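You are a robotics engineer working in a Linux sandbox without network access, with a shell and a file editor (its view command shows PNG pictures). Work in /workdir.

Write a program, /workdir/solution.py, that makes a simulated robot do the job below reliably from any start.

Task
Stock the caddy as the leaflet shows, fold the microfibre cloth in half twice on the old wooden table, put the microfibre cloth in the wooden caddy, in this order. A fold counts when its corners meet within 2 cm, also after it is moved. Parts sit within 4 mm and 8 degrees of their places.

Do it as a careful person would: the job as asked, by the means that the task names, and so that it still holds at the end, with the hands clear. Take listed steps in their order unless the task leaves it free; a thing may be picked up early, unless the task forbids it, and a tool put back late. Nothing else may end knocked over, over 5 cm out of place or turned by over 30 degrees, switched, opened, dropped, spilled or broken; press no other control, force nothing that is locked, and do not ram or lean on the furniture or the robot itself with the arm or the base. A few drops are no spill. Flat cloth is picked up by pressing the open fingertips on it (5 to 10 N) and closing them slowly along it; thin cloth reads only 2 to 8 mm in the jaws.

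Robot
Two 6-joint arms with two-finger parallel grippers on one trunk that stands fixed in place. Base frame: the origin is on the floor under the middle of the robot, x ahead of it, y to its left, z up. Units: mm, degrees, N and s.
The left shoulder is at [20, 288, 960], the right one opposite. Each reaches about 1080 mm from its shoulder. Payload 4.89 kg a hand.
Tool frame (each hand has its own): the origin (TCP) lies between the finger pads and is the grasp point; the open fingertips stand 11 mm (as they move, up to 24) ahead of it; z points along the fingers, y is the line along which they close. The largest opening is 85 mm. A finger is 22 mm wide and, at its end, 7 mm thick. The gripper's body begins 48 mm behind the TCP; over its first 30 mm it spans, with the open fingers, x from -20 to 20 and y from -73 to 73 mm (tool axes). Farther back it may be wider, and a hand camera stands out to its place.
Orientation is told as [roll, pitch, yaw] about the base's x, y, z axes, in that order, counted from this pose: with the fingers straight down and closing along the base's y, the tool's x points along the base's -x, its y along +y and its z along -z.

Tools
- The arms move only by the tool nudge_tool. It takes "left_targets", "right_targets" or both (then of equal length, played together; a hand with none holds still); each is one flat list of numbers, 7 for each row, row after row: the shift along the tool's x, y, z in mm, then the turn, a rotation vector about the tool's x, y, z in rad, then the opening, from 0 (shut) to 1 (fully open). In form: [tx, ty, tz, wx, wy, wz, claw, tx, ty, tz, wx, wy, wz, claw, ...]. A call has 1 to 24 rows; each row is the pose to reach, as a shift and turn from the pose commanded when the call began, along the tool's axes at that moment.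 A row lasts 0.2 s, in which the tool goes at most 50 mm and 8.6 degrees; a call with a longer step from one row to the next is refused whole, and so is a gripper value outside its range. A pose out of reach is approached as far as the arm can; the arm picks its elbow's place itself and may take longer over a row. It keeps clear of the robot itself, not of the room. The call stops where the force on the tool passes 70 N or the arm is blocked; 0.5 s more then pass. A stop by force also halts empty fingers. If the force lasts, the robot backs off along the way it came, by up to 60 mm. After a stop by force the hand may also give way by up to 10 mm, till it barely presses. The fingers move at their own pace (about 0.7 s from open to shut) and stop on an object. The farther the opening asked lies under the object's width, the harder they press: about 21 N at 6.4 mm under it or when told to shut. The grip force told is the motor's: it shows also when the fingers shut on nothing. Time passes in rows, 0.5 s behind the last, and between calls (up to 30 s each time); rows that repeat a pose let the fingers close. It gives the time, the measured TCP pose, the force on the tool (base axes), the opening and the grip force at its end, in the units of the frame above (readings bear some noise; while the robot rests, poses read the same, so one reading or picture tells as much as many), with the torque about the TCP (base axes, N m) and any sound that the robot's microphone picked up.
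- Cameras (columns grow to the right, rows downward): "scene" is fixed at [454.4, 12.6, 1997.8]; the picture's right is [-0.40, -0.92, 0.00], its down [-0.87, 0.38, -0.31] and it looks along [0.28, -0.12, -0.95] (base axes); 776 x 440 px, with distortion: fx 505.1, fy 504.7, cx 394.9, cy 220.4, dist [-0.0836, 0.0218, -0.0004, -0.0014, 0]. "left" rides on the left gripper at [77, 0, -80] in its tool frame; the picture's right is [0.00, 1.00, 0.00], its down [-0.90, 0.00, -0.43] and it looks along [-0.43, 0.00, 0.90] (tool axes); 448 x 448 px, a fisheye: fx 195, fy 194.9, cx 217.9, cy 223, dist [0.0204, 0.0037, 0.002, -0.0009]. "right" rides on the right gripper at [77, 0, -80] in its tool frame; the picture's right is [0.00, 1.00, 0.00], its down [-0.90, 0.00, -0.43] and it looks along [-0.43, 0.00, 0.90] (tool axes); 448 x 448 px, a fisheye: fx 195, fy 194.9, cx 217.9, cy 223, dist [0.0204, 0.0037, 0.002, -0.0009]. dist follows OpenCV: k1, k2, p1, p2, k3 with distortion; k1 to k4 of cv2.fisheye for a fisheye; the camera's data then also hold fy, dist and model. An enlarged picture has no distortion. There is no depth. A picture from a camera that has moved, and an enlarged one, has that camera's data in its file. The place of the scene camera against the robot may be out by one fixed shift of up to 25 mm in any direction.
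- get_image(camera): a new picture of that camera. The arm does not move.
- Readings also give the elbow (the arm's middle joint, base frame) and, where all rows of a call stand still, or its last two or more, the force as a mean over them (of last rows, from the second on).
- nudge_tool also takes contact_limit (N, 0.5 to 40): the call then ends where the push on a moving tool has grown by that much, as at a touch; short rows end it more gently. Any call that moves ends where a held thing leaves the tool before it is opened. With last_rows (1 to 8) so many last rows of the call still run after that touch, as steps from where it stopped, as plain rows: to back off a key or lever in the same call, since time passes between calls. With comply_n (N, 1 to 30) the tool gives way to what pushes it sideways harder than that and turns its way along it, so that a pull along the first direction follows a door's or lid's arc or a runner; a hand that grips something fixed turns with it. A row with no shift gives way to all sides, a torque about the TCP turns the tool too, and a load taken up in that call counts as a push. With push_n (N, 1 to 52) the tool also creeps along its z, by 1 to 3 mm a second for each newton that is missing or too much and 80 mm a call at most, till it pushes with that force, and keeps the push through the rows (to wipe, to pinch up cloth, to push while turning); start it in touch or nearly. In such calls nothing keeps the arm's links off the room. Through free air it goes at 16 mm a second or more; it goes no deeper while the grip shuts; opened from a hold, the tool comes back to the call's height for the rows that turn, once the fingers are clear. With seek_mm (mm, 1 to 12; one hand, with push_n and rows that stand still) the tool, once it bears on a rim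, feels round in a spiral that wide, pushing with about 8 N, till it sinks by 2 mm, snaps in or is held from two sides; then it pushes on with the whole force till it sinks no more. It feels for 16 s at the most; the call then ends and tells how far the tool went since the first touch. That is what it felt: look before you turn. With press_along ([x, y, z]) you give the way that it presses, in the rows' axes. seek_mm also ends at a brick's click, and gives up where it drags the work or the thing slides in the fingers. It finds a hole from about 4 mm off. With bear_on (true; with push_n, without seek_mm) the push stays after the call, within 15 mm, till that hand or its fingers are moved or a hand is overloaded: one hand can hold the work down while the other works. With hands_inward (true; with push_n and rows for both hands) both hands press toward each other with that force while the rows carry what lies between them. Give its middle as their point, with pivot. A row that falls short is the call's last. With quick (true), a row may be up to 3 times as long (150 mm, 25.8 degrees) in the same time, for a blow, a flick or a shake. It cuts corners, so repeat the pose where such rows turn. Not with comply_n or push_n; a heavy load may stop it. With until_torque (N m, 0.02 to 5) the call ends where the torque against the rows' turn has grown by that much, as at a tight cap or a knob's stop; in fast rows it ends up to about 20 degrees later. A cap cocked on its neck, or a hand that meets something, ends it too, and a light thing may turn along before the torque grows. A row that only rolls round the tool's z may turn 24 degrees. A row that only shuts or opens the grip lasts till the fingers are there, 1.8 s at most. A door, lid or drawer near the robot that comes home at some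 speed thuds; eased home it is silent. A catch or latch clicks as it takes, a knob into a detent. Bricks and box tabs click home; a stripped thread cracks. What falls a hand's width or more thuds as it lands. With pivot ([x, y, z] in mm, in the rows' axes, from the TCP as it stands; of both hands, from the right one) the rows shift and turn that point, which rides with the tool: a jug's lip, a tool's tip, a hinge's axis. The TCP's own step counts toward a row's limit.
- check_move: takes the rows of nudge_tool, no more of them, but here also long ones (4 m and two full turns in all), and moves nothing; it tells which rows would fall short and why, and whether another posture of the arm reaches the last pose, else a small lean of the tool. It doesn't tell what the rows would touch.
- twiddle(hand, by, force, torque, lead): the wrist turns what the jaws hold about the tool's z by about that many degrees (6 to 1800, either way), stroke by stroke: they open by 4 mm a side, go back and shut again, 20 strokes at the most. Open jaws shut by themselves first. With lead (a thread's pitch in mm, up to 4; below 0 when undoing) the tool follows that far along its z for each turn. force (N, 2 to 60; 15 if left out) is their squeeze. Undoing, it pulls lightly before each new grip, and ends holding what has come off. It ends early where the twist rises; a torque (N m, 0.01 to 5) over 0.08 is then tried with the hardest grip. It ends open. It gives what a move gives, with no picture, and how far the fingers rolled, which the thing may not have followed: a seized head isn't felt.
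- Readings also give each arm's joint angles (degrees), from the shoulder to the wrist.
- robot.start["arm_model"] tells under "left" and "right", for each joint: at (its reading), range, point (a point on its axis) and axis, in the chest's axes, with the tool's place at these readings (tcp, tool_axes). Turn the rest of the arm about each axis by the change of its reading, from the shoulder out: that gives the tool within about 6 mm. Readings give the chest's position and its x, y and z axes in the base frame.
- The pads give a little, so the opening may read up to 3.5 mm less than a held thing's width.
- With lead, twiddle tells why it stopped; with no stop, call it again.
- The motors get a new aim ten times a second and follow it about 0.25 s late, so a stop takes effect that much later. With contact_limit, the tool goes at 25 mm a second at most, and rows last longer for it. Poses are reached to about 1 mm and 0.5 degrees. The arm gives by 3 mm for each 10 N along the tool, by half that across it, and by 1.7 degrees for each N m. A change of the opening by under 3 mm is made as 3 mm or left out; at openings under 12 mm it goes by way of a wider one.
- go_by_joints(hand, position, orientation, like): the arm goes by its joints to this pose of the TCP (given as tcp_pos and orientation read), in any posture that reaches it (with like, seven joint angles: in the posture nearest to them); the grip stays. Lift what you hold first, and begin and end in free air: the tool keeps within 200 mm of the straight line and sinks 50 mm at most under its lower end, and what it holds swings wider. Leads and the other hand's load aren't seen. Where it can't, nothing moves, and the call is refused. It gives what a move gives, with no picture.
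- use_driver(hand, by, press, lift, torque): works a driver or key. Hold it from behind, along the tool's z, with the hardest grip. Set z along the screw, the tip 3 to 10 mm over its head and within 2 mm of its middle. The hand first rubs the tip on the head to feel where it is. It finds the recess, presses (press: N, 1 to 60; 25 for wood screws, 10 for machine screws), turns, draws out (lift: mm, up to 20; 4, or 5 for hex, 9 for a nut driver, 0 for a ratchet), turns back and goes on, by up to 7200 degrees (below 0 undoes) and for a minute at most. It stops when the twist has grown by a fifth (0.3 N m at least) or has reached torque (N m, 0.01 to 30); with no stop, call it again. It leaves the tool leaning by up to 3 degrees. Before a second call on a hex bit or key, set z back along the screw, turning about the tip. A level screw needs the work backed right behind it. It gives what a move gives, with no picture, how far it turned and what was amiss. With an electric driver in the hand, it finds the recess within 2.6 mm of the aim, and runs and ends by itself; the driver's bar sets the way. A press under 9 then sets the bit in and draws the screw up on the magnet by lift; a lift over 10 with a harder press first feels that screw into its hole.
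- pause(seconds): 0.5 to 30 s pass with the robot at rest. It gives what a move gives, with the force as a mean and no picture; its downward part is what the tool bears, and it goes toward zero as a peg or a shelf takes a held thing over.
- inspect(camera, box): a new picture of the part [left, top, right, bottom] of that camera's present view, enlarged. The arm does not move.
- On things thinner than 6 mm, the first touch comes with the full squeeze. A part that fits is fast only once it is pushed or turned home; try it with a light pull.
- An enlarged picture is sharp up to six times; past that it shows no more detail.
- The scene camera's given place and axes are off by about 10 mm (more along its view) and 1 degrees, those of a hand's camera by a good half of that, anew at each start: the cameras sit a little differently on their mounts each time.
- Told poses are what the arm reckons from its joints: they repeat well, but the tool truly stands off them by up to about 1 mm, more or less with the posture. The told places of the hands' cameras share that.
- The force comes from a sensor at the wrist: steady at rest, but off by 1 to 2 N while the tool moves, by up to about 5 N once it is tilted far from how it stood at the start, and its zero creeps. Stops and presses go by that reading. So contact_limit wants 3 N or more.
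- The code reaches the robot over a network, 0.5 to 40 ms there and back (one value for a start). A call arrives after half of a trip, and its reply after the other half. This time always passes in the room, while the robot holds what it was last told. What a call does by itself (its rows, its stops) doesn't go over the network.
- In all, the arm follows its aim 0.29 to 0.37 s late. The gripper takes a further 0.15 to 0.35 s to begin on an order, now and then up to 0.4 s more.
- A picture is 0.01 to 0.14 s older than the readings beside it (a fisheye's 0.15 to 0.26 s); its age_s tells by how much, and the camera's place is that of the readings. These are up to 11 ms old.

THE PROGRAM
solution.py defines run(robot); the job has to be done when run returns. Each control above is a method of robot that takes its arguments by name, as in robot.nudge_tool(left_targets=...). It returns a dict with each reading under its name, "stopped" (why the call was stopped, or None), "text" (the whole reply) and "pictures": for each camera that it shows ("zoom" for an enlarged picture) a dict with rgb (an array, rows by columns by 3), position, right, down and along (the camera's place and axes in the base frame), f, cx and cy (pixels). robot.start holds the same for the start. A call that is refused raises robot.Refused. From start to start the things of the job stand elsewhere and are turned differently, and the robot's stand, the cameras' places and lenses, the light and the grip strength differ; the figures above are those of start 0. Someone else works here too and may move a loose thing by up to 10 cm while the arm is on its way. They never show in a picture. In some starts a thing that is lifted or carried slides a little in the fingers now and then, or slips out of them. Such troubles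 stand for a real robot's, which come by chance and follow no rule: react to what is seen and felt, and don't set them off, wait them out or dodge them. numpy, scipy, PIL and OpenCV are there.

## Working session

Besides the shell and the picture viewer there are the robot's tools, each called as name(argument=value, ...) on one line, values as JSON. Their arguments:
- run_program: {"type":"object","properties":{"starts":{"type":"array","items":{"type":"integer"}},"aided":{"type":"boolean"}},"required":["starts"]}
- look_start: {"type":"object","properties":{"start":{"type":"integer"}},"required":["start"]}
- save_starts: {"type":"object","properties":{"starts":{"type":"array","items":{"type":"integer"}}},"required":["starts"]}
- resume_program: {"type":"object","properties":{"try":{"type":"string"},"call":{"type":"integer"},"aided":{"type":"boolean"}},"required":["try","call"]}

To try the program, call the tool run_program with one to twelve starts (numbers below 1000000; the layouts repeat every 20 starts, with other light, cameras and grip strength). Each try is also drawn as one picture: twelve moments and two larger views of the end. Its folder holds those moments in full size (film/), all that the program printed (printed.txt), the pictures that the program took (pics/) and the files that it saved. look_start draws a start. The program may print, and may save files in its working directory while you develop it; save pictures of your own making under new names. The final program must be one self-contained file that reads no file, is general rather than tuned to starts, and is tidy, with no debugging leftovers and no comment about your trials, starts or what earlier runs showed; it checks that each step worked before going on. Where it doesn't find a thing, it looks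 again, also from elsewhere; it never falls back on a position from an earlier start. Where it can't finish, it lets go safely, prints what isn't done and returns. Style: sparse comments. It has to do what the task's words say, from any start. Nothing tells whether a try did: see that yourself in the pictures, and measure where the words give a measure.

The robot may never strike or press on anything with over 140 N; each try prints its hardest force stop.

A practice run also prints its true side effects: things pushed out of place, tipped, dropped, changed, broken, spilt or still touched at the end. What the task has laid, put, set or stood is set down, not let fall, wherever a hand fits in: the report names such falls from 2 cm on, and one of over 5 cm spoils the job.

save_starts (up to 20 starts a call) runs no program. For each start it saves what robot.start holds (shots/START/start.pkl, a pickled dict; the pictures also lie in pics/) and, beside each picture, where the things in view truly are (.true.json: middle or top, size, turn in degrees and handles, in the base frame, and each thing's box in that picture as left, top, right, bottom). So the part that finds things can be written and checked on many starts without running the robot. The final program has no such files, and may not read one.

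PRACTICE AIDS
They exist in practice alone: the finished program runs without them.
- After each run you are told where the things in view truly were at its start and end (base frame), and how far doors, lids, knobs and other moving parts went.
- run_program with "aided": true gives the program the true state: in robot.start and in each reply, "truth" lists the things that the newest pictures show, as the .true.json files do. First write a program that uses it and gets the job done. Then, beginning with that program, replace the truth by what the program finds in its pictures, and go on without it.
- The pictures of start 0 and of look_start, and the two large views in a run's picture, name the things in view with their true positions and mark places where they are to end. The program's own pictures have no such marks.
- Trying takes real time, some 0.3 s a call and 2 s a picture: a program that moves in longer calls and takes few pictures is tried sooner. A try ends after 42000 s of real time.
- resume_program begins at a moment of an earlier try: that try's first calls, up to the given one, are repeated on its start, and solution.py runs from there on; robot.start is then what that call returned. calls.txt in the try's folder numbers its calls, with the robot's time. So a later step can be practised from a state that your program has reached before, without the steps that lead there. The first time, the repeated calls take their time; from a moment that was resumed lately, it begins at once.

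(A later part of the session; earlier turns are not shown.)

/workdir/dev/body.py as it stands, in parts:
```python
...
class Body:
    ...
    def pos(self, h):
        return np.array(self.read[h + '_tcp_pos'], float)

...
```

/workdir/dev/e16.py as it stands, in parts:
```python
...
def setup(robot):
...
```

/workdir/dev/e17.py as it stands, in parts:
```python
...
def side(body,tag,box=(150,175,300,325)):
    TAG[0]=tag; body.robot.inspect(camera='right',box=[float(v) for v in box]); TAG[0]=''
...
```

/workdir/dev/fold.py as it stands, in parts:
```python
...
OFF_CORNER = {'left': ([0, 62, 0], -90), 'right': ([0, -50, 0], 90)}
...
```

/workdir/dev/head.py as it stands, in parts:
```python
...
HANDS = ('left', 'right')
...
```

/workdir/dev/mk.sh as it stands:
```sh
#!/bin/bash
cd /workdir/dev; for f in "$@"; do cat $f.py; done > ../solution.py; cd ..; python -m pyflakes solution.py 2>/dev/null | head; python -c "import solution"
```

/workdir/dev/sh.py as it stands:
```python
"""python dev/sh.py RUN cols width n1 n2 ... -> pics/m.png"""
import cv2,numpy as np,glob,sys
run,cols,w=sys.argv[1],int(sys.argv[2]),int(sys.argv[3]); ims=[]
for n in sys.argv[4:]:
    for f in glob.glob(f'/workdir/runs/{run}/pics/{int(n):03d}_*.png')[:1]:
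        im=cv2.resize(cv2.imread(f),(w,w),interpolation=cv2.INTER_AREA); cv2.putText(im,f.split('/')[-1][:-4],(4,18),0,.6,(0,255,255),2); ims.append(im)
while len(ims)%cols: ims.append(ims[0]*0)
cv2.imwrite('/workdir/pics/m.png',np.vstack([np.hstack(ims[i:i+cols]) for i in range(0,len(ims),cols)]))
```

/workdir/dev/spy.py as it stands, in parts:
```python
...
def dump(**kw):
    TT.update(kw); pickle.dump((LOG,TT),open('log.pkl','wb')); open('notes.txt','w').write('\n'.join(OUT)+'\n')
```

run_program(starts=[440,442,443,444,448,449,451,458,461,467,474,479])

```text
start 440: the program ran to its end; ended at 512 s after 232 calls; force stops 0; side effects: none; picture: runs/056_start440/film.png
truly, at the start (base frame, mm): wooden caddy middle [730.0, -178.0, 765.0], turned -90.0 degrees; orange screw jar middle [574.0, -337.0, 780.0], turned 13.0 degrees; green grease tub middle [591.0, -418.0, 776.0], turned -176.0 degrees; blue cleaner can middle [662.0, -322.0, 806.0], turned -71.0 degrees; yellow oil bottle middle [955.0, -360.0, 801.0], turned -166.0 degrees; small black torch middle [817.0, -436.0, 809.0], turned 41.0 degrees; red round brush middle [727.0, -393.0, 803.0], turned -77.0 degrees; microfibre cloth middle [700.0, 125.0, 753.0], its own corners [[553.0, 310.0, 754.0], [519.0, -11.0, 753.0], [839.0, -53.0, 754.0], [874.0, 269.0, 753.0]], 100% lying open; old wooden table top [890.0, 150.0, 750.0], turned -90.0 degrees; wooden caddy top [676.0, -178.0, 756.0], turned -90.0 degrees
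truly, at the end (base frame, mm): wooden caddy middle [730.0, -179.0, 765.0], turned -91.0 degrees; orange screw jar middle [850.0, -240.0, 786.0], turned 13.0 degrees; green grease tub middle [854.0, -124.0, 782.0], turned -176.0 degrees; blue cleaner can middle [807.0, -181.0, 812.0], turned -70.0 degrees; yellow oil bottle middle [798.0, -257.0, 807.0], turned 151.0 degrees; small black torch middle [868.0, -181.0, 815.0], turned 41.0 degrees; red round brush middle [800.0, -103.0, 809.0], turned -151.0 degrees; microfibre cloth middle [675.0, -175.0, 768.0], its own corners [[585.0, -251.0, 766.0], [596.0, -252.0, 777.0], [600.0, -251.0, 759.0], [593.0, -247.0, 763.0]], 26% lying open; old wooden table top [890.0, 150.0, 750.0], turned -90.0 degrees; wooden caddy top [676.0, -178.0, 756.0], turned -91.0 degrees; vice jaw middle [490.0, 630.0, 820.0], slid to 0.0 (shut 0.0, open 80.0); vice screw bar middle [415.0, 630.0, 796.0], turned to 0.0 degrees (shut 0.0, open 200.0)
truly, parts that move: vice jaw slides from 0 (shut) to 80 (open) mm: 0 at the start, 0 to 0 on the way, 0 at the end; vice screw bar turns from 0 (shut) to 200 (open) degrees: 0 at the start, 0 to 0 on the way, 0 at the end
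Done: the caddy is stocked, and the cloth lies in it, folded twice.

start 442: the program ran to its end; ended at 460 s after 209 calls; force stops 0; side effects: none; picture: runs/056_start442/film.png
truly, at the start (base frame, mm): wooden caddy middle [631.0, -246.0, 765.0], turned -91.0 degrees; orange screw jar middle [488.0, -463.0, 780.0], turned 3.0 degrees; green grease tub middle [612.0, -403.0, 776.0], turned -89.0 degrees; blue cleaner can middle [855.0, -442.0, 806.0], turned 109.0 degrees; yellow oil bottle middle [487.0, -387.0, 801.0], turned 18.0 degrees; small black torch middle [702.0, -410.0, 809.0], turned 39.0 degrees; red round brush middle [553.0, -384.0, 803.0], turned -89.0 degrees; microfibre cloth middle [661.0, 97.0, 753.0], its own corners [[479.0, 249.0, 754.0], [510.0, -73.0, 753.0], [832.0, -49.0, 754.0], [801.0, 273.0, 753.0]], 100% lying open; old wooden table top [840.0, 100.0, 750.0], turned -90.0 degrees; wooden caddy top [576.0, -245.0, 756.0], turned -91.0 degrees
truly, at the end (base frame, mm): wooden caddy middle [631.0, -246.0, 765.0], turned -91.0 degrees; orange screw jar middle [750.0, -306.0, 786.0], turned -4.0 degrees; green grease tub middle [753.0, -191.0, 782.0], turned -89.0 degrees; blue cleaner can middle [706.0, -248.0, 812.0], turned 110.0 degrees; yellow oil bottle middle [698.0, -324.0, 807.0], turned -87.0 degrees; small black torch middle [769.0, -248.0, 815.0], turned 39.0 degrees; red round brush middle [700.0, -171.0, 809.0], turned -180.0 degrees; microfibre cloth middle [575.0, -243.0, 768.0], its own corners [[488.0, -323.0, 767.0], [500.0, -325.0, 776.0], [502.0, -322.0, 759.0], [498.0, -319.0, 764.0]], 26% lying open; old wooden table top [840.0, 100.0, 750.0], turned -90.0 degrees; wooden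 caddy top [576.0, -245.0, 756.0], turned -91.0 degrees; vice jaw middle [440.0, 580.0, 820.0], slid to 0.0 (shut 0.0, open 80.0); vice screw bar middle [365.0, 580.0, 796.0], turned to 0.0 degrees (shut 0.0, open 200.0); leaflet middle [1005.0, -156.0, 883.0], turned -101.0 degrees
truly, parts that move: vice jaw slides from 0 (shut) to 80 (open) mm: 0 at the start, 0 to 0 on the way, 0 at the end; vice screw bar turns from 0 (shut) to 200 (open) degrees: 0 at the start, 0 to 0 on the way, 0 at the end
Done: the caddy is stocked, and the cloth lies in it, folded twice.

start 443: the program ran to its end; ended at 453 s after 212 calls; force stops 0; side effects: none; picture: runs/056_start443/film.png
truly, at the start (base frame, mm): wooden caddy middle [668.0, -184.0, 765.0], turned -92.0 degrees; orange screw jar middle [842.0, -378.0, 780.0], turned -126.0 degrees; green grease tub middle [531.0, -407.0, 776.0], turned -71.0 degrees; blue cleaner can middle [654.0, -363.0, 806.0], turned -85.0 degrees; yellow oil bottle middle [725.0, -339.0, 801.0], turned 103.0 degrees; small black torch middle [462.0, -405.0, 809.0], turned -10.0 degrees; red round brush middle [686.0, -415.0, 803.0], turned -128.0 degrees; microfibre cloth middle [697.0, 112.0, 753.0], its own corners [[503.0, 248.0, 754.0], [561.0, -70.0, 753.0], [879.0, -19.0, 754.0], [822.0, 299.0, 753.0]], 100% lying open; old wooden table top [840.0, 150.0, 750.0], turned -90.0 degrees; wooden caddy top [614.0, -182.0, 756.0], turned -92.0 degrees
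truly, at the end (base frame, mm): wooden caddy middle [668.0, -184.0, 765.0], turned -92.0 degrees; orange screw jar middle [785.0, -247.0, 786.0], turned -116.0 degrees; green grease tub middle [793.0, -132.0, 782.0], turned -71.0 degrees; blue cleaner can middle [744.0, -188.0, 812.0], turned -85.0 degrees; yellow oil bottle middle [734.0, -264.0, 807.0], turned 25.0 degrees; small black torch middle [805.0, -190.0, 815.0], turned -10.0 degrees; red round brush middle [740.0, -111.0, 809.0], turned 149.0 degrees; microfibre cloth middle [615.0, -172.0, 768.0], its own corners [[523.0, -242.0, 767.0], [534.0, -248.0, 777.0], [537.0, -250.0, 759.0], [531.0, -242.0, 764.0]], 27% lying open; old wooden table top [840.0, 150.0, 750.0], turned -90.0 degrees; wooden caddy top [614.0, -182.0, 756.0], turned -92.0 degrees; vice jaw middle [440.0, 630.0, 820.0], slid to 0.0 (shut 0.0, open 80.0); vice screw bar middle [365.0, 630.0, 796.0], turned to 0.0 degrees (shut 0.0, open 200.0); leaflet middle [1000.0, -1.0, 883.0], turned -100.0 degrees; tumbler middle [750.0, 500.0, 796.0], turned -90.0 degrees
truly, parts that move: vice jaw slides from 0 (shut) to 80 (open) mm: 0 at the start, 0 to 0 on the way, 0 at the end; vice screw bar turns from 0 (shut) to 200 (open) degrees: 0 at the start, 0 to 0 on the way, 0 at the end
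Done: the caddy is stocked, and the cloth lies in it, folded twice.

start 444: the program ran to its end; ended at 439 s after 208 calls; force stops 0; side effects: none; picture: runs/056_start444/film.png
truly, at the start (base frame, mm): wooden caddy middle [690.0, -135.0, 765.0], turned -87.0 degrees; orange screw jar middle [495.0, -327.0, 780.0], turned 145.0 degrees; green grease tub middle [587.0, -296.0, 776.0], turned -70.0 degrees; blue cleaner can middle [974.0, -210.0, 806.0], turned -67.0 degrees; yellow oil bottle middle [783.0, -374.0, 801.0], turned -39.0 degrees; small black torch middle [868.0, -293.0, 809.0], turned 1.0 degrees; red round brush middle [705.0, -288.0, 803.0], turned -92.0 degrees; microfibre cloth middle [668.0, 205.0, 753.0], its own corners [[465.0, 327.0, 754.0], [546.0, 14.0, 753.0], [860.0, 88.0, 754.0], [779.0, 401.0, 753.0]], 100% lying open; old wooden table top [840.0, 200.0, 750.0], turned -90.0 degrees; wooden caddy top [636.0, -138.0, 756.0], turned -87.0 degrees
truly, at the end (base frame, mm): wooden caddy middle [691.0, -135.0, 765.0], turned -87.0 degrees; orange screw jar middle [814.0, -185.0, 786.0], turned 146.0 degrees; green grease tub middle [809.0, -70.0, 782.0], turned -70.0 degrees; blue cleaner can middle [767.0, -131.0, 812.0], turned -60.0 degrees; yellow oil bottle middle [764.0, -206.0, 807.0], turned -77.0 degrees; small black torch middle [828.0, -125.0, 815.0], turned 1.0 degrees; red round brush middle [756.0, -54.0, 809.0], turned -166.0 degrees; microfibre cloth middle [637.0, -130.0, 768.0], its own corners [[556.0, -218.0, 763.0], [565.0, -220.0, 775.0], [575.0, -215.0, 759.0], [565.0, -205.0, 763.0]], 27% lying open; old wooden table top [840.0, 200.0, 750.0], turned -90.0 degrees; wooden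 caddy top [636.0, -137.0, 756.0], turned -87.0 degrees; vice jaw middle [440.0, 680.0, 820.0], slid to 0.0 (shut 0.0, open 80.0); vice screw bar middle [365.0, 680.0, 796.0], turned to 0.0 degrees (shut 0.0, open 200.0); tumbler middle [750.0, 550.0, 796.0], turned -90.0 degrees
truly, parts that move: vice jaw slides from 0 (shut) to 80 (open) mm: 0 at the start, 0 to 0 on the way, 0 at the end; vice screw bar turns from 0 (shut) to 200 (open) degrees: 0 at the start, 0 to 0 on the way, 0 at the end
Done: the caddy is stocked, and the cloth lies in it, folded twice.

start 448: the program ran to its end; ended at 427 s after 204 calls; force stops 0; side effects: none; picture: runs/056_start448/film.png
truly, at the start (base frame, mm): wooden caddy middle [687.0, -43.0, 765.0], turned -90.0 degrees; orange screw jar middle [584.0, -208.0, 780.0], turned 5.0 degrees; green grease tub middle [775.0, -261.0, 776.0], turned -66.0 degrees; blue cleaner can middle [899.0, -132.0, 806.0], turned -12.0 degrees; yellow oil bottle middle [995.0, -226.0, 801.0], turned -85.0 degrees; small black torch middle [900.0, -206.0, 809.0], turned -12.0 degrees; red round brush middle [700.0, -234.0, 803.0], turned -113.0 degrees; microfibre cloth middle [721.0, 296.0, 753.0], its own corners [[572.0, 480.0, 754.0], [540.0, 158.0, 753.0], [860.0, 119.0, 754.0], [893.0, 441.0, 753.0]], 100% lying open; old wooden table top [890.0, 300.0, 750.0], turned -90.0 degrees; wooden caddy top [633.0, -42.0, 756.0], turned -90.0 degrees
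truly, at the end (base frame, mm): wooden caddy middle [688.0, -43.0, 765.0], turned -90.0 degrees; orange screw jar middle [807.0, -100.0, 786.0], turned 5.0 degrees; green grease tub middle [810.0, 15.0, 782.0], turned -66.0 degrees; blue cleaner can middle [763.0, -43.0, 812.0], turned -13.0 degrees; yellow oil bottle middle [756.0, -118.0, 807.0], turned -137.0 degrees; small black torch middle [824.0, -42.0, 815.0], turned -12.0 degrees; red round brush middle [757.0, 32.0, 809.0], turned -180.0 degrees; microfibre cloth middle [641.0, -36.0, 768.0], its own corners [[553.0, -119.0, 766.0], [565.0, -117.0, 776.0], [569.0, -111.0, 759.0], [562.0, -111.0, 763.0]], 26% lying open; old wooden table top [890.0, 300.0, 750.0], turned -90.0 degrees; wooden caddy top [633.0, -42.0, 756.0], turned -90.0 degrees; vice jaw middle [490.0, 780.0, 820.0], slid to 0.0 (shut 0.0, open 80.0); vice screw bar middle [415.0, 780.0, 796.0], turned to 0.0 degrees (shut 0.0, open 200.0)
truly, parts that move: vice jaw slides from 0 (shut) to 80 (open) mm: 0 at the start, 0 to 0 on the way, 0 at the end; vice screw bar turns from 0 (shut) to 200 (open) degrees: 0 at the start, 0 to 0 on the way, 0 at the end
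Done: the caddy is stocked, and the cloth lies in it, folded twice.

start 449: the program ran to its end; ended at 446 s after 209 calls; force stops 0; side effects: none; picture: runs/056_start449/film.png
truly, at the start (base frame, mm): wooden caddy middle [632.0, -157.0, 765.0], turned -90.0 degrees; orange screw jar middle [569.0, -312.0, 780.0], turned -98.0 degrees; green grease tub middle [712.0, -386.0, 776.0], turned 70.0 degrees; blue cleaner can middle [868.0, -179.0, 806.0], turned 130.0 degrees; yellow oil bottle middle [847.0, -265.0, 801.0], turned -93.0 degrees; small black torch middle [488.0, -312.0, 809.0], turned 94.0 degrees; red round brush middle [657.0, -316.0, 803.0], turned -118.0 degrees; microfibre cloth middle [659.0, 183.0, 753.0], its own corners [[518.0, 373.0, 754.0], [473.0, 52.0, 753.0], [792.0, 1.0, 754.0], [837.0, 322.0, 753.0]], 100% lying open; old wooden table top [840.0, 200.0, 750.0], turned -90.0 degrees; wooden caddy top [578.0, -157.0, 756.0], turned -90.0 degrees
truly, at the end (base frame, mm): wooden caddy middle [632.0, -157.0, 765.0], turned -90.0 degrees; orange screw jar middle [752.0, -216.0, 786.0], turned -99.0 degrees; green grease tub middle [754.0, -100.0, 782.0], turned 69.0 degrees; blue cleaner can middle [708.0, -158.0, 812.0], turned 131.0 degrees; yellow oil bottle middle [701.0, -234.0, 807.0], turned -131.0 degrees; small black torch middle [770.0, -158.0, 815.0], turned 94.0 degrees; red round brush middle [701.0, -82.0, 809.0], turned 160.0 degrees; microfibre cloth middle [588.0, -153.0, 768.0], its own corners [[499.0, -233.0, 765.0], [512.0, -232.0, 776.0], [515.0, -225.0, 759.0], [510.0, -231.0, 763.0]], 27% lying open; old wooden table top [840.0, 200.0, 750.0], turned -90.0 degrees; wooden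 caddy top [578.0, -157.0, 756.0], turned -90.0 degrees; vice jaw middle [440.0, 680.0, 820.0], slid to 0.0 (shut 0.0, open 80.0); vice screw bar middle [365.0, 680.0, 796.0], turned to 0.0 degrees (shut 0.0, open 200.0); tumbler middle [750.0, 550.0, 796.0], turned -90.0 degrees
truly, parts that move: vice jaw slides from 0 (shut) to 80 (open) mm: 0 at the start, 0 to 0 on the way, 0 at the end; vice screw bar turns from 0 (shut) to 200 (open) degrees: 0 at the start, 0 to 0 on the way, 0 at the end
Done: the caddy is stocked, and the cloth lies in it, folded twice.

start 451: the program ran to its end; ended at 455 s after 215 calls; force stops 0; side effects: none; picture: runs/056_start451/film.png
truly, at the start (base frame, mm): wooden caddy middle [634.0, -137.0, 765.0], turned -91.0 degrees; orange screw jar middle [497.0, -357.0, 780.0], turned -84.0 degrees; green grease tub middle [939.0, -339.0, 776.0], turned 121.0 degrees; blue cleaner can middle [583.0, -302.0, 806.0], turned 85.0 degrees; yellow oil bottle middle [909.0, -257.0, 801.0], turned 168.0 degrees; small black torch middle [702.0, -299.0, 809.0], turned 6.0 degrees; red round brush middle [758.0, -348.0, 803.0], turned -66.0 degrees; microfibre cloth middle [666.0, 176.0, 753.0], its own corners [[497.0, 341.0, 754.0], [502.0, 18.0, 753.0], [825.0, 17.0, 754.0], [820.0, 340.0, 753.0]], 100% lying open; old wooden table top [840.0, 200.0, 750.0], turned -90.0 degrees; wooden caddy top [580.0, -136.0, 756.0], turned -91.0 degrees; tumbler middle [750.0, 550.0, 796.0], turned -90.0 degrees; leaflet middle [1034.0, 55.0, 883.0], turned -77.0 degrees
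truly, at the end (base frame, mm): wooden caddy middle [634.0, -137.0, 765.0], turned -92.0 degrees; orange screw jar middle [753.0, -199.0, 786.0], turned -85.0 degrees; green grease tub middle [757.0, -84.0, 782.0], turned 120.0 degrees; blue cleaner can middle [709.0, -140.0, 812.0], turned 87.0 degrees; yellow oil bottle middle [701.0, -216.0, 807.0], turned -138.0 degrees; small black torch middle [772.0, -141.0, 815.0], turned 6.0 degrees; red round brush middle [706.0, -64.0, 809.0], turned -148.0 degrees; microfibre cloth middle [585.0, -132.0, 768.0], its own corners [[495.0, -210.0, 766.0], [508.0, -208.0, 776.0], [511.0, -207.0, 759.0], [506.0, -209.0, 764.0]], 27% lying open; old wooden table top [840.0, 200.0, 750.0], turned -90.0 degrees; wooden caddy top [580.0, -136.0, 756.0], turned -92.0 degrees; vice jaw middle [440.0, 680.0, 820.0], slid to 0.0 (shut 0.0, open 80.0); vice screw bar middle [365.0, 680.0, 796.0], turned to 0.0 degrees (shut 0.0, open 200.0); tumbler middle [750.0, 550.0, 796.0], turned -90.0 degrees
truly, parts that move: vice jaw slides from 0 (shut) to 80 (open) mm: 0 at the start, 0 to 0 on the way, 0 at the end; vice screw bar turns from 0 (shut) to 200 (open) degrees: 0 at the start, 0 to 0 on the way, 0 at the end
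Done: the caddy is stocked, and the cloth lies in it, folded twice.

start 458: the program ran to its end; ended at 458 s after 216 calls; force stops 0; side effects: none; picture: runs/056_start458/film.png
truly, at the start (base frame, mm): wooden caddy middle [766.0, -142.0, 765.0], turned -88.0 degrees; orange screw jar middle [538.0, -321.0, 780.0], turned -173.0 degrees; green grease tub middle [761.0, -297.0, 776.0], turned 175.0 degrees; blue cleaner can middle [684.0, -302.0, 806.0], turned -44.0 degrees; yellow oil bottle middle [833.0, -322.0, 801.0], turned 116.0 degrees; small black torch middle [552.0, -220.0, 809.0], turned 62.0 degrees; red round brush middle [649.0, -360.0, 803.0], turned -91.0 degrees; microfibre cloth middle [731.0, 149.0, 753.0], its own corners [[551.0, 303.0, 754.0], [577.0, -19.0, 753.0], [900.0, 0.0, 754.0], [874.0, 323.0, 753.0]], 100% lying open; old wooden table top [890.0, 200.0, 750.0], turned -90.0 degrees; wooden caddy top [711.0, -144.0, 756.0], turned -88.0 degrees
truly, at the end (base frame, mm): wooden caddy middle [766.0, -142.0, 765.0], turned -88.0 degrees; orange screw jar middle [889.0, -196.0, 786.0], turned -172.0 degrees; green grease tub middle [887.0, -79.0, 782.0], turned 123.0 degrees; blue cleaner can middle [843.0, -139.0, 812.0], turned -41.0 degrees; yellow oil bottle middle [839.0, -215.0, 807.0], turned 63.0 degrees; small black torch middle [904.0, -137.0, 815.0], turned 55.0 degrees; red round brush middle [833.0, -64.0, 809.0], turned 20.0 degrees; microfibre cloth middle [712.0, -141.0, 768.0], its own corners [[627.0, -224.0, 766.0], [640.0, -225.0, 776.0], [643.0, -222.0, 759.0], [639.0, -224.0, 764.0]], 27% lying open; old wooden table top [890.0, 200.0, 750.0], turned -90.0 degrees; wooden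 caddy top [712.0, -144.0, 756.0], turned -88.0 degrees; vice jaw middle [490.0, 680.0, 820.0], slid to 0.0 (shut 0.0, open 80.0); leaflet middle [1091.0, 32.0, 883.0], turned -97.0 degrees
truly, parts that move: vice jaw slides from 0 (shut) to 80 (open) mm: 0 at the start, 0 to 0 on the way, 0 at the end; vice screw bar turns from 0 (shut) to 200 (open) degrees: 0 at the start, 0 to 0 on the way, 0 at the end
Done: the caddy is stocked, and the cloth lies in it, folded twice.

start 461: the program ran to its end; ended at 487 s after 226 calls; force stops 0; side effects: none; picture: runs/056_start461/film.png
truly, at the start (base frame, mm): wooden caddy middle [698.0, -45.0, 765.0], turned -90.0 degrees; orange screw jar middle [534.0, -260.0, 780.0], turned -48.0 degrees; green grease tub middle [734.0, -195.0, 776.0], turned 138.0 degrees; blue cleaner can middle [920.0, -193.0, 806.0], turned 117.0 degrees; yellow oil bottle middle [842.0, -247.0, 801.0], turned -49.0 degrees; small black torch middle [916.0, -115.0, 809.0], turned 91.0 degrees; red round brush middle [605.0, -225.0, 803.0], turned -70.0 degrees; microfibre cloth middle [760.0, 253.0, 753.0], its own corners [[575.0, 400.0, 754.0], [613.0, 79.0, 753.0], [934.0, 111.0, 754.0], [896.0, 432.0, 753.0]], 100% lying open; old wooden table top [890.0, 300.0, 750.0], turned -90.0 degrees; wooden caddy top [643.0, -45.0, 756.0], turned -90.0 degrees
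truly, at the end (base frame, mm): wooden caddy middle [698.0, -45.0, 765.0], turned -90.0 degrees; orange screw jar middle [817.0, -104.0, 786.0], turned -48.0 degrees; green grease tub middle [820.0, 11.0, 782.0], turned 138.0 degrees; blue cleaner can middle [774.0, -46.0, 812.0], turned 131.0 degrees; yellow oil bottle middle [767.0, -122.0, 807.0], turned -86.0 degrees; small black torch middle [835.0, -44.0, 815.0], turned 85.0 degrees; red round brush middle [767.0, 30.0, 809.0], turned -138.0 degrees; microfibre cloth middle [666.0, -24.0, 773.0], its own corners [[565.0, -96.0, 762.0], [577.0, -94.0, 770.0], [703.0, -114.0, 759.0], [572.0, -87.0, 759.0]], 25% lying open; old wooden table top [890.0, 300.0, 750.0], turned -90.0 degrees; wooden caddy top [643.0, -45.0, 756.0], turned -90.0 degrees; vice jaw middle [490.0, 780.0, 820.0], slid to 0.0 (shut 0.0, open 80.0); vice screw bar middle [415.0, 780.0, 796.0], turned to 0.0 degrees (shut 0.0, open 200.0)
truly, parts that move: vice jaw slides from 0 (shut) to 80 (open) mm: 0 at the start, 0 to 0 on the way, 0 at the end; vice screw bar turns from 0 (shut) to 200 (open) degrees: 0 at the start, 0 to 0 on the way, 0 at the end
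Done: the caddy is stocked, and the cloth lies in it, folded twice.

start 467: the program ran to its end; ended at 455 s after 207 calls; force stops 0; side effects: none; picture: runs/056_start467/film.png
truly, at the start (base frame, mm): wooden caddy middle [748.0, -131.0, 765.0], turned -89.0 degrees; orange screw jar middle [688.0, -296.0, 780.0], turned 10.0 degrees; green grease tub middle [828.0, -351.0, 776.0], turned 2.0 degrees; blue cleaner can middle [762.0, -304.0, 806.0], turned -98.0 degrees; yellow oil bottle middle [910.0, -368.0, 801.0], turned -10.0 degrees; small black torch middle [855.0, -276.0, 809.0], turned -133.0 degrees; red round brush middle [769.0, -367.0, 803.0], turned -93.0 degrees; microfibre cloth middle [753.0, 187.0, 753.0], its own corners [[569.0, 336.0, 754.0], [604.0, 15.0, 753.0], [926.0, 43.0, 754.0], [891.0, 365.0, 753.0]], 100% lying open; old wooden table top [940.0, 200.0, 750.0], turned -90.0 degrees; wooden caddy top [694.0, -132.0, 756.0], turned -89.0 degrees
truly, at the end (base frame, mm): wooden caddy middle [748.0, -131.0, 765.0], turned -89.0 degrees; orange screw jar middle [869.0, -186.0, 786.0], turned 26.0 degrees; green grease tub middle [869.0, -71.0, 782.0], turned 26.0 degrees; blue cleaner can middle [825.0, -129.0, 812.0], turned -83.0 degrees; yellow oil bottle middle [819.0, -206.0, 807.0], turned -18.0 degrees; small black torch middle [885.0, -128.0, 815.0], turned -118.0 degrees; red round brush middle [815.0, -53.0, 809.0], turned -161.0 degrees; microfibre cloth middle [695.0, -126.0, 768.0], its own corners [[612.0, -207.0, 769.0], [624.0, -209.0, 777.0], [620.0, -207.0, 759.0], [618.0, -203.0, 764.0]], 27% lying open; old wooden table top [940.0, 200.0, 750.0], turned -90.0 degrees; wooden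 caddy top [694.0, -132.0, 756.0], turned -89.0 degrees; vice jaw middle [540.0, 680.0, 820.0], slid to 0.0 (shut 0.0, open 80.0); vice screw bar middle [465.0, 680.0, 796.0], turned to 0.0 degrees (shut 0.0, open 200.0); leaflet middle [1087.0, -85.0, 883.0], turned -97.0 degrees
truly, parts that move: vice jaw slides from 0 (shut) to 80 (open) mm: 0 at the start, 0 to 0 on the way, 0 at the end; vice screw bar turns from 0 (shut) to 200 (open) degrees: 0 at the start, 0 to 0 on the way, 0 at the end
Done: the caddy is stocked, and the cloth lies in it, folded twice.

start 474: the program ran to its end; ended at 517 s after 235 calls; force stops 0; side effects: none; picture: runs/056_start474/film.png
truly, at the start (base frame, mm): wooden caddy middle [731.0, -183.0, 765.0], turned -88.0 degrees; orange screw jar middle [677.0, -357.0, 780.0], turned 96.0 degrees; green grease tub middle [589.0, -339.0, 776.0], turned -100.0 degrees; blue cleaner can middle [585.0, -440.0, 806.0], turned -61.0 degrees; yellow oil bottle middle [835.0, -401.0, 801.0], turned -178.0 degrees; small black torch middle [1026.0, -309.0, 809.0], turned 103.0 degrees; red round brush middle [744.0, -370.0, 803.0], turned -79.0 degrees; microfibre cloth middle [796.0, 116.0, 753.0], its own corners [[600.0, 249.0, 754.0], [663.0, -68.0, 753.0], [981.0, -12.0, 754.0], [918.0, 305.0, 753.0]], 100% lying open; old wooden table top [940.0, 150.0, 750.0], turned -90.0 degrees; wooden caddy top [677.0, -185.0, 756.0], turned -88.0 degrees
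truly, at the end (base frame, mm): wooden caddy middle [731.0, -183.0, 765.0], turned -88.0 degrees; orange screw jar middle [853.0, -237.0, 786.0], turned 92.0 degrees; green grease tub middle [849.0, -121.0, 782.0], turned -103.0 degrees; blue cleaner can middle [806.0, -181.0, 812.0], turned -63.0 degrees; yellow oil bottle middle [802.0, -257.0, 807.0], turned 115.0 degrees; small black torch middle [869.0, -176.0, 815.0], turned 3.0 degrees; red round brush middle [795.0, -104.0, 809.0], turned -41.0 degrees; microfibre cloth middle [675.0, -181.0, 768.0], its own corners [[592.0, -262.0, 768.0], [603.0, -263.0, 777.0], [605.0, -265.0, 759.0], [597.0, -258.0, 763.0]], 27% lying open; old wooden table top [940.0, 150.0, 750.0], turned -90.0 degrees; wooden caddy top [676.0, -186.0, 756.0], turned -88.0 degrees; vice jaw middle [540.0, 630.0, 820.0], slid to 0.0 (shut 0.0, open 80.0); vice screw bar middle [465.0, 630.0, 796.0], turned to 0.0 degrees (shut 0.0, open 200.0)
truly, parts that move: vice jaw slides from 0 (shut) to 80 (open) mm: 0 at the start, 0 to 0 on the way, 0 at the end; vice screw bar turns from 0 (shut) to 200 (open) degrees: 0 at the start, 0 to 0 on the way, 0 at the end
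Done: the caddy is stocked, and the cloth lies in it, folded twice.

start 479: the program ran to its end; ended at 472 s after 214 calls; force stops 0; side effects: none; picture: runs/056_start479/film.png
truly, at the start (base frame, mm): wooden caddy middle [762.0, -96.0, 765.0], turned -91.0 degrees; orange screw jar middle [629.0, -278.0, 780.0], turned -50.0 degrees; green grease tub middle [830.0, -306.0, 776.0], turned -79.0 degrees; blue cleaner can middle [987.0, -277.0, 806.0], turned 95.0 degrees; yellow oil bottle middle [896.0, -319.0, 801.0], turned -89.0 degrees; small black torch middle [913.0, -247.0, 809.0], turned -14.0 degrees; red round brush middle [756.0, -321.0, 803.0], turned -90.0 degrees; microfibre cloth middle [772.0, 272.0, 753.0], its own corners [[642.0, 469.0, 754.0], [579.0, 152.0, 753.0], [895.0, 83.0, 754.0], [958.0, 400.0, 753.0]], 100% lying open; old wooden table top [940.0, 250.0, 750.0], turned -90.0 degrees; wooden caddy top [707.0, -95.0, 756.0], turned -91.0 degrees
truly, at the end (base frame, mm): wooden caddy middle [761.0, -96.0, 765.0], turned -91.0 degrees; orange screw jar middle [879.0, -156.0, 786.0], turned -64.0 degrees; green grease tub middle [885.0, -40.0, 782.0], turned -79.0 degrees; blue cleaner can middle [838.0, -97.0, 812.0], turned 97.0 degrees; yellow oil bottle middle [827.0, -174.0, 807.0], turned -171.0 degrees; small black torch middle [899.0, -98.0, 815.0], turned -22.0 degrees; red round brush middle [831.0, -21.0, 809.0], turned -166.0 degrees; microfibre cloth middle [710.0, -87.0, 768.0], its own corners [[621.0, -160.0, 769.0], [632.0, -163.0, 777.0], [628.0, -161.0, 759.0], [627.0, -158.0, 764.0]], 27% lying open; old wooden table top [940.0, 250.0, 750.0], turned -90.0 degrees; wooden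 caddy top [707.0, -94.0, 756.0], turned -91.0 degrees; vice jaw middle [540.0, 730.0, 820.0], slid to 0.0 (shut 0.0, open 80.0); vice screw bar middle [465.0, 730.0, 796.0], turned to 0.0 degrees (shut 0.0, open 200.0); leaflet middle [1104.0, 36.0, 883.0], turned -76.0 degrees
truly, parts that move: vice jaw slides from 0 (shut) to 80 (open) mm: 0 at the start, 0 to 0 on the way, 0 at the end; vice screw bar turns from 0 (shut) to 200 (open) degrees: 0 at the start, 0 to 0 on the way, 0 at the end
Done: the caddy is stocked, and the cloth lies in it, folded twice.
```

```bash
cd /workdir; ls runs/056_start461/pics | grep png | tail -16 | tr '\n' ' '; N=$(ls runs/056_start461/pics | grep png | tail -12 | cut -c1-3 | tr '\n' ' '); python dev/sh.py 056_start461 4 400 $N; tail -45 runs/056_start461/calls.txt | tr '\n' ';'
```

```text
174_right.png 188_right.png 193_right.png 199_zoom.png 211_right.png 216_right.png 223_right.png 228_right.png 235_right.png 241_right.png 247_zoom.png 249_right.png 252_right.png 254_right.png 258_right.png 264_right.png 182 398.7 s get_image;183 400.5 s nudge_tool;184 402.2 s nudge_tool;185 403.6 s nudge_tool;186 406.8 s nudge_tool;187 410.6 s nudge_tool;188 410.6 s get_image;189 415.1 s nudge_tool;190 419.1 s nudge_tool;191 420.9 s nudge_tool;192 422.9 s nudge_tool;193 422.9 s get_image;194 424.7 s nudge_tool;195 427.3 s nudge_tool;196 428.7 s nudge_tool;197 431.9 s nudge_tool;198 435.6 s nudge_tool;199 435.6 s get_image;200 440.0 s nudge_tool;201 444.1 s nudge_tool;202 446.0 s nudge_tool;203 448.8 s nudge_tool;204 448.8 s get_image;205 453.9 s nudge_tool;206 457.5 s nudge_tool;207 459.9 s nudge_tool;208 460.9 s nudge_tool;209 461.9 s pause;210 461.9 s inspect;211 464.7 s nudge_tool;212 464.7 s get_image;213 467.1 s nudge_tool;214 468.8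 s nudge_tool;215 468.8 s get_image;216 471.0 s nudge_tool;217 471.0 s get_image;218 472.9 s nudge_tool;219 474.2 s nudge_tool;220 474.3 s get_image;221 477.2 s nudge_tool;222 478.8 s nudge_tool;223 480.2 s nudge_tool;224 483.3 s nudge_tool;225 487.1 s nudge_tool;226 487.1 s get_image;
```

View /workdir/pics/m.png

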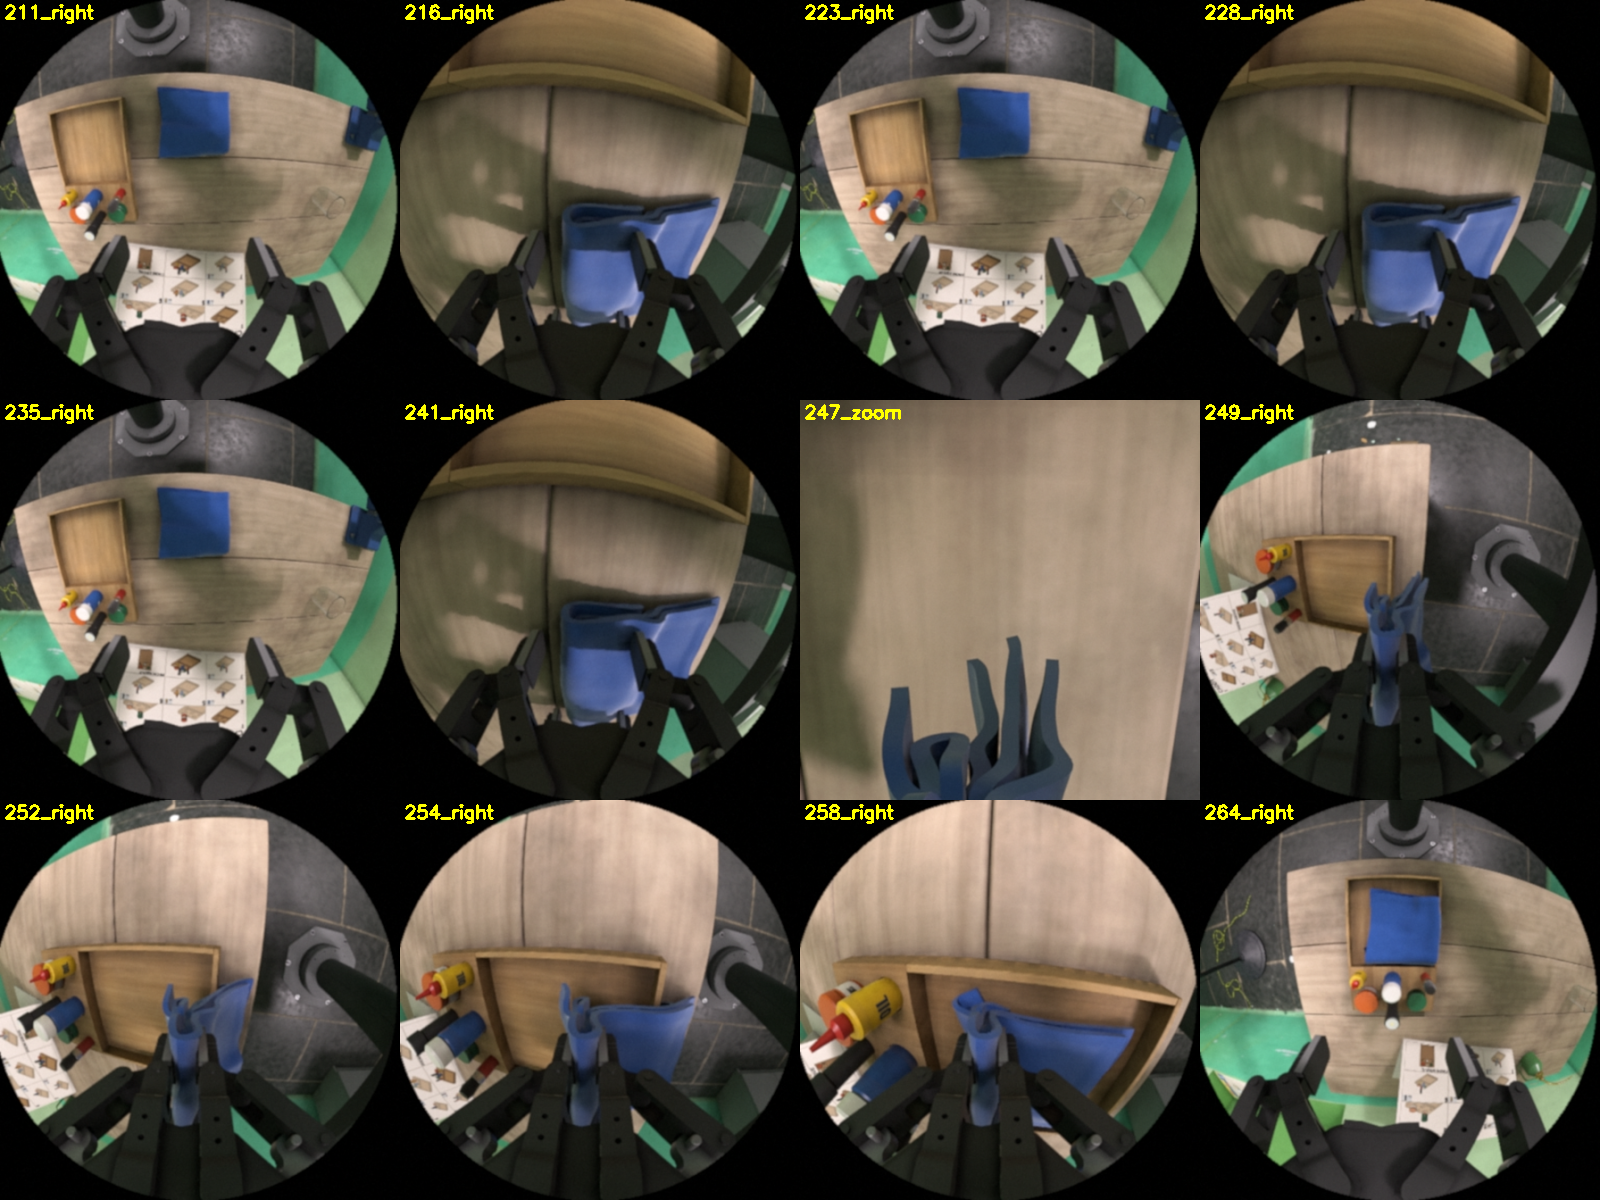

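```bash
cd /workdir && ls runs/056_start461/pics | grep png | tail -20 | head -8| tr '\n' ' '; python dev/sh.py 056_start461 3 520 168 174 188 193 199 211; sed -n '148,184p' runs/056_start461/calls.txt | tr '\n' ';'; cat runs/056_start461/pics/199_zoom.json; ls runs/056_start461/film
```

```text
157_zoom.png 164_right.png 166_right.png 168_right.png 174_right.png 188_right.png 193_right.png 199_zoom.png 148 320.9 s nudge_tool;149 324.5 s nudge_tool;150 325.3 s nudge_tool;151 327.7 s nudge_tool;152 329.5 s nudge_tool;153 330.9 s nudge_tool;154 334.5 s nudge_tool;155 336.5 s nudge_tool;156 336.5 s get_image;157 340.1 s nudge_tool;158 343.9 s nudge_tool;159 346.1 s nudge_tool;160 348.9 s nudge_tool;161 348.9 s get_image;162 360.5 s nudge_tool;163 362.9 s nudge_tool;164 364.4 s nudge_tool;165 365.4 s pause;166 365.5 s inspect;167 367.5 s nudge_tool;168 369.5 s nudge_tool;169 371.1 s nudge_tool;170 372.3 s nudge_tool;171 374.3 s nudge_tool;172 377.6 s nudge_tool;173 379.4 s nudge_tool;174 380.8 s nudge_tool;175 383.8 s nudge_tool;176 387.3 s nudge_tool;177 387.3 s get_image;178 391.7 s nudge_tool;179 394.9 s nudge_tool;180 396.7 s nudge_tool;181 398.7 s nudge_tool;182 398.7 s get_image;183 400.5 s nudge_tool;184 402.2 s nudge_tool;{"position": [589.5, 75.1, 1055.3], "right": [-1.0, 0.0049, 0.0006], "down": [0.0047, 0.903, 0.4297], "along": [0.0015, 0.4297, -0.903], "f": 717.9, "cx": 219.7, "cy": 379.2, "age_s": 0.228}00_0s.png
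01_27s.png
02_58s.png
03_87s.png
04_116s.png
05_148s.png
06_176s.png
07_224s.png
08_270s.png
09_336s.png
10_402s.png
11_487s.png
```

View /workdir/pics/m.png

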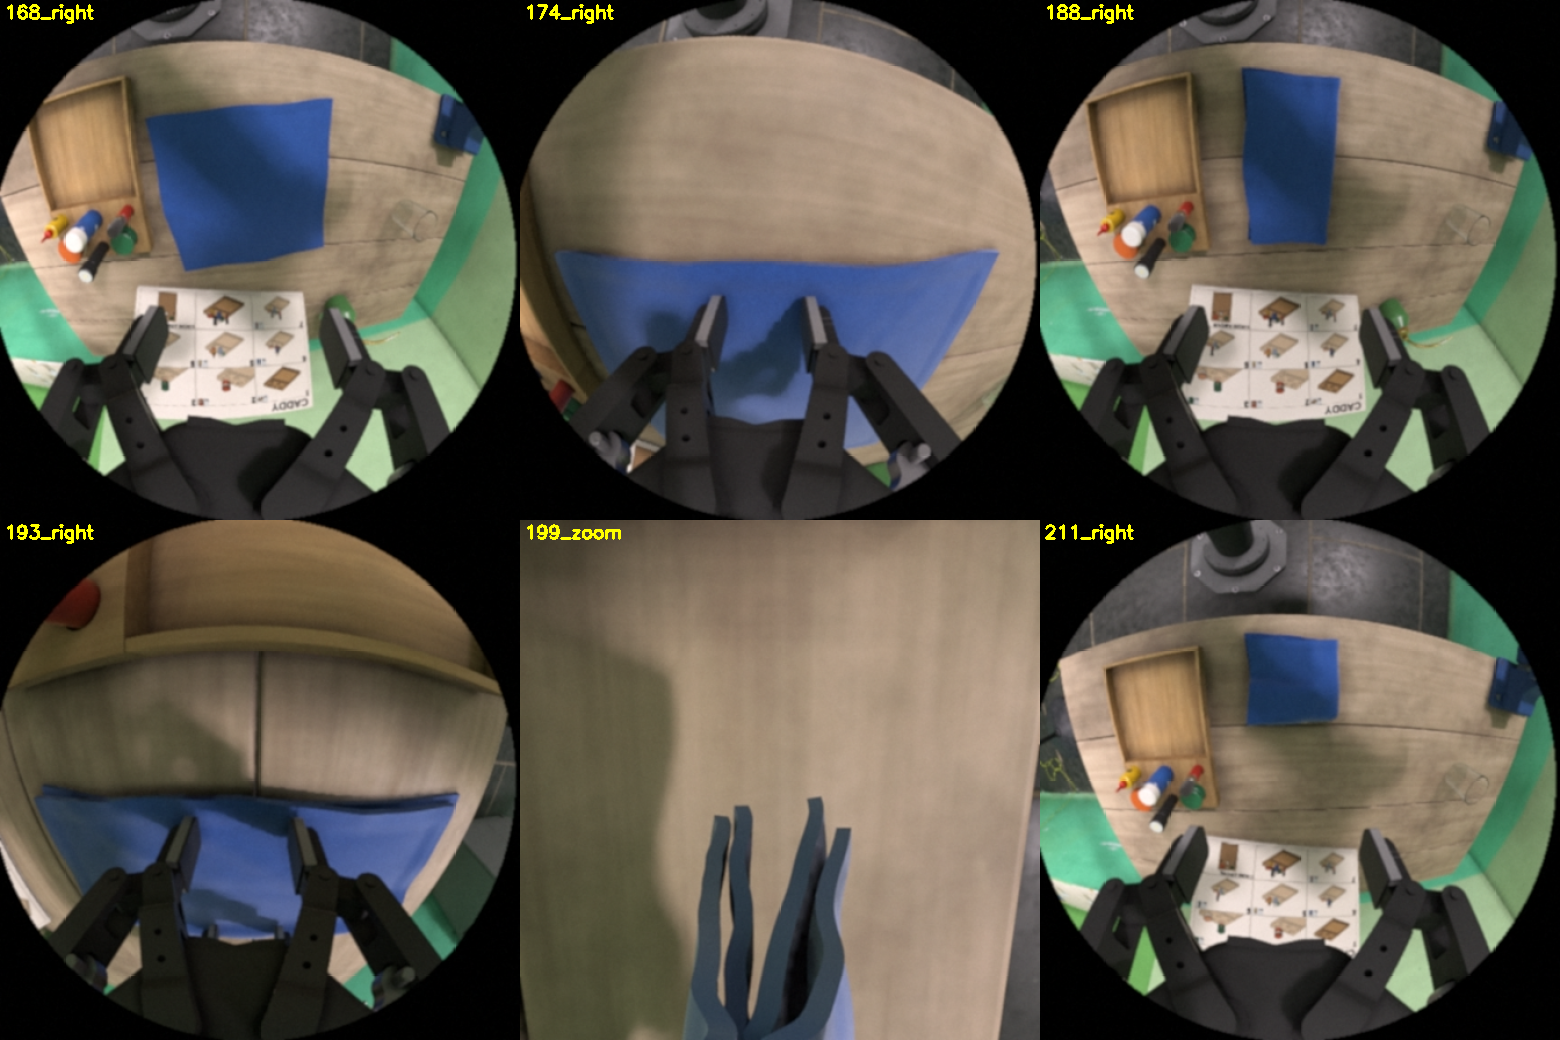

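```bash
cd /workdir && cat > dev/e23.py <<'E'
def run(robot):
    try:
        f,body,_,_=setup(robot); f.grips=OFF_CORNER; body.claw={h:0 for h in HANDS}
        c=own(body); print('hands',body.pos('left'),body.pos('right'),body.read['right_orientation'],'edge',f.bench.edge,'L4',c[3],rel(c))
        body.robot.get_image(camera='left'); side(body,'x',(120,130,330,340))
    except Exception: print(traceback.format_exc()[-600:])
    dump()
E
dev/mk.sh head geo see items scene body bench stock fold spy e16 e23; sed -n '/^def find_edge/,/^def find_cloth/p' dev/scene.py; sed -n '/^def posture/,/^def leaned/p' dev/geo.py;  sed -n '/^def leaned/,/^def way/p' dev/geo.py
```

```text
def find_edge(views, caddy):
    """The x of the table's near edge, and a rating."""
    xs = np.arange(caddy.top[0] - 420, caddy.top[0] - 140)
    G = grid(xs, caddy.top[1] + np.arange(-160, 480, 8), [TABLE])[:, :, 0]
    total, count = np.zeros((2, len(xs)))
    for view in views:
        seen = view.sees(G, [caddy])
        near, far = (sum(view.flat(view.tone[..., 0], G + [s * d, 0, 0]) for d in (2, 5, 9)) / 3 for s in (-1, 1))
        total += (seen * np.tanh((far - near) / 2)).sum(1)
        count += seen.sum(1)
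    rating = gaussian_filter1d(total / (count + 20), 2)
    return float(xs[rating.argmax()]), rating.max()


def find_cloth(view, near, things):
def posture(hand, p, R):
    """The arm's spare reach, its wrist roll and its wrist bend (degrees) at a pose of the TCP."""
    joints, link, across = wrist(hand, p, R)
    arm = joints[1] - BASES[hand]
    spare = np.minimum(817 - np.linalg.norm(arm, axis=-1), (arm * np.cross(across, UP)).sum(-1) - 130)
    return spare, np.degrees(np.arctan2(link @ R[:, 1], -link @ R[:, 0])), np.degrees(np.arccos(across @ R[:, 2]))


def reachable(hand, p, R, spare=6):
    left, roll, bend = posture(hand, p, R)
    return (left > spare) & (np.abs(roll) < 164 + 8 * (spare < 4)) & (np.abs(bend - 90) < 62 + 4 * (spare < 4))


def leaned(hand, p, R, pivot=None):
def leaned(hand, p, R, pivot=None):
    """The pose, tipped about a point (the fingertips) toward the arm's base as far as it takes to be in reach."""
    pivot = p + tips(0) * R[:, 2] if pivot is None else pivot
    for angle in range(0, 37, 2):
        S = turn(angle, np.cross(UP, BASES[hand] - p))
        if reachable(hand, pivot + S @ (p - pivot), S @ R):
            break
    return pivot + S @ (p - pivot), S @ R


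def clearance(p, R, width, points):
    """Least distance, up to 40, of the right hand and wrist from the points and from just under the table's top."""
    joints = wrist('right', p, R)[0]
    least = min(40.0, p[2] - underhang(R, width) - TABLE + 8, joints[:, 2].min() - 62 - TABLE,
                cdist(joints, points).min() - 62)
    q = (points - p) @ R
    q = q[(np.abs(q[:, 0] - 24) < 120) & (np.abs(q[:, 1]) < 115) & (q[:, 2] < 65)]
    boxes = hand_boxes(width)
    d = np.abs(q[:, None] - boxes.mean(1)) - (boxes[:, 1] - boxes[:, 0]) / 2
    return (np.linalg.norm(np.maximum(d, 0), axis=2) + np.minimum(d.max(2), 0)).min(initial=least)


def way(hand, p0, R0, p1, R1):
```

resume_program(try="056_start461", call=167, aided=true)

```text
start 461: the program ran to its end; ended at 369 s after 8 calls; force stops 0; side effects: rag is still touched; picture: runs/057_start461/film.png
truly, at the start (base frame, mm): wooden caddy middle [698.0, -45.0, 765.0], turned -90.0 degrees; orange screw jar middle [534.0, -260.0, 780.0], turned -48.0 degrees; green grease tub middle [734.0, -195.0, 776.0], turned 138.0 degrees; blue cleaner can middle [920.0, -193.0, 806.0], turned 117.0 degrees; yellow oil bottle middle [842.0, -247.0, 801.0], turned -49.0 degrees; small black torch middle [916.0, -115.0, 809.0], turned 91.0 degrees; red round brush middle [605.0, -225.0, 803.0], turned -70.0 degrees; microfibre cloth middle [760.0, 253.0, 753.0], its own corners [[575.0, 400.0, 754.0], [613.0, 79.0, 753.0], [934.0, 111.0, 754.0], [896.0, 432.0, 753.0]], 100% lying open; old wooden table top [890.0, 300.0, 750.0], turned -90.0 degrees; wooden caddy top [643.0, -45.0, 756.0], turned -90.0 degrees
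truly, at the end (base frame, mm): wooden caddy middle [698.0, -45.0, 765.0], turned -90.0 degrees; orange screw jar middle [817.0, -104.0, 786.0], turned -48.0 degrees; green grease tub middle [820.0, 11.0, 782.0], turned 138.0 degrees; blue cleaner can middle [774.0, -46.0, 812.0], turned 131.0 degrees; yellow oil bottle middle [767.0, -122.0, 807.0], turned -86.0 degrees; small black torch middle [835.0, -44.0, 815.0], turned 85.0 degrees; red round brush middle [767.0, 30.0, 809.0], turned -138.0 degrees; microfibre cloth middle [464.0, 216.0, 861.0], its own corners [[449.0, 136.0, 778.0], [440.0, 140.0, 794.0], [473.0, 142.0, 779.0], [467.0, 138.0, 781.0]], 9% lying open; old wooden table top [890.0, 300.0, 750.0], turned -90.0 degrees; wooden caddy top [643.0, -45.0, 756.0], turned -90.0 degrees
truly, parts that move: vice jaw slides from 0 (shut) to 80 (open) mm: 0 at the start, 0 to 0 on the way, 0 at the end; vice screw bar turns from 0 (shut) to 200 (open) degrees: 0 at the start, 0 to 0 on the way, 0 at the end
hands [465.3 272.5 945.3] [465.7 153.  946.5] [1.9, -0.4, 89.7] edge 489.0 L4 [439. 140. 794.] 36,1,-15 29,-2,-13 9,-4,-16
```

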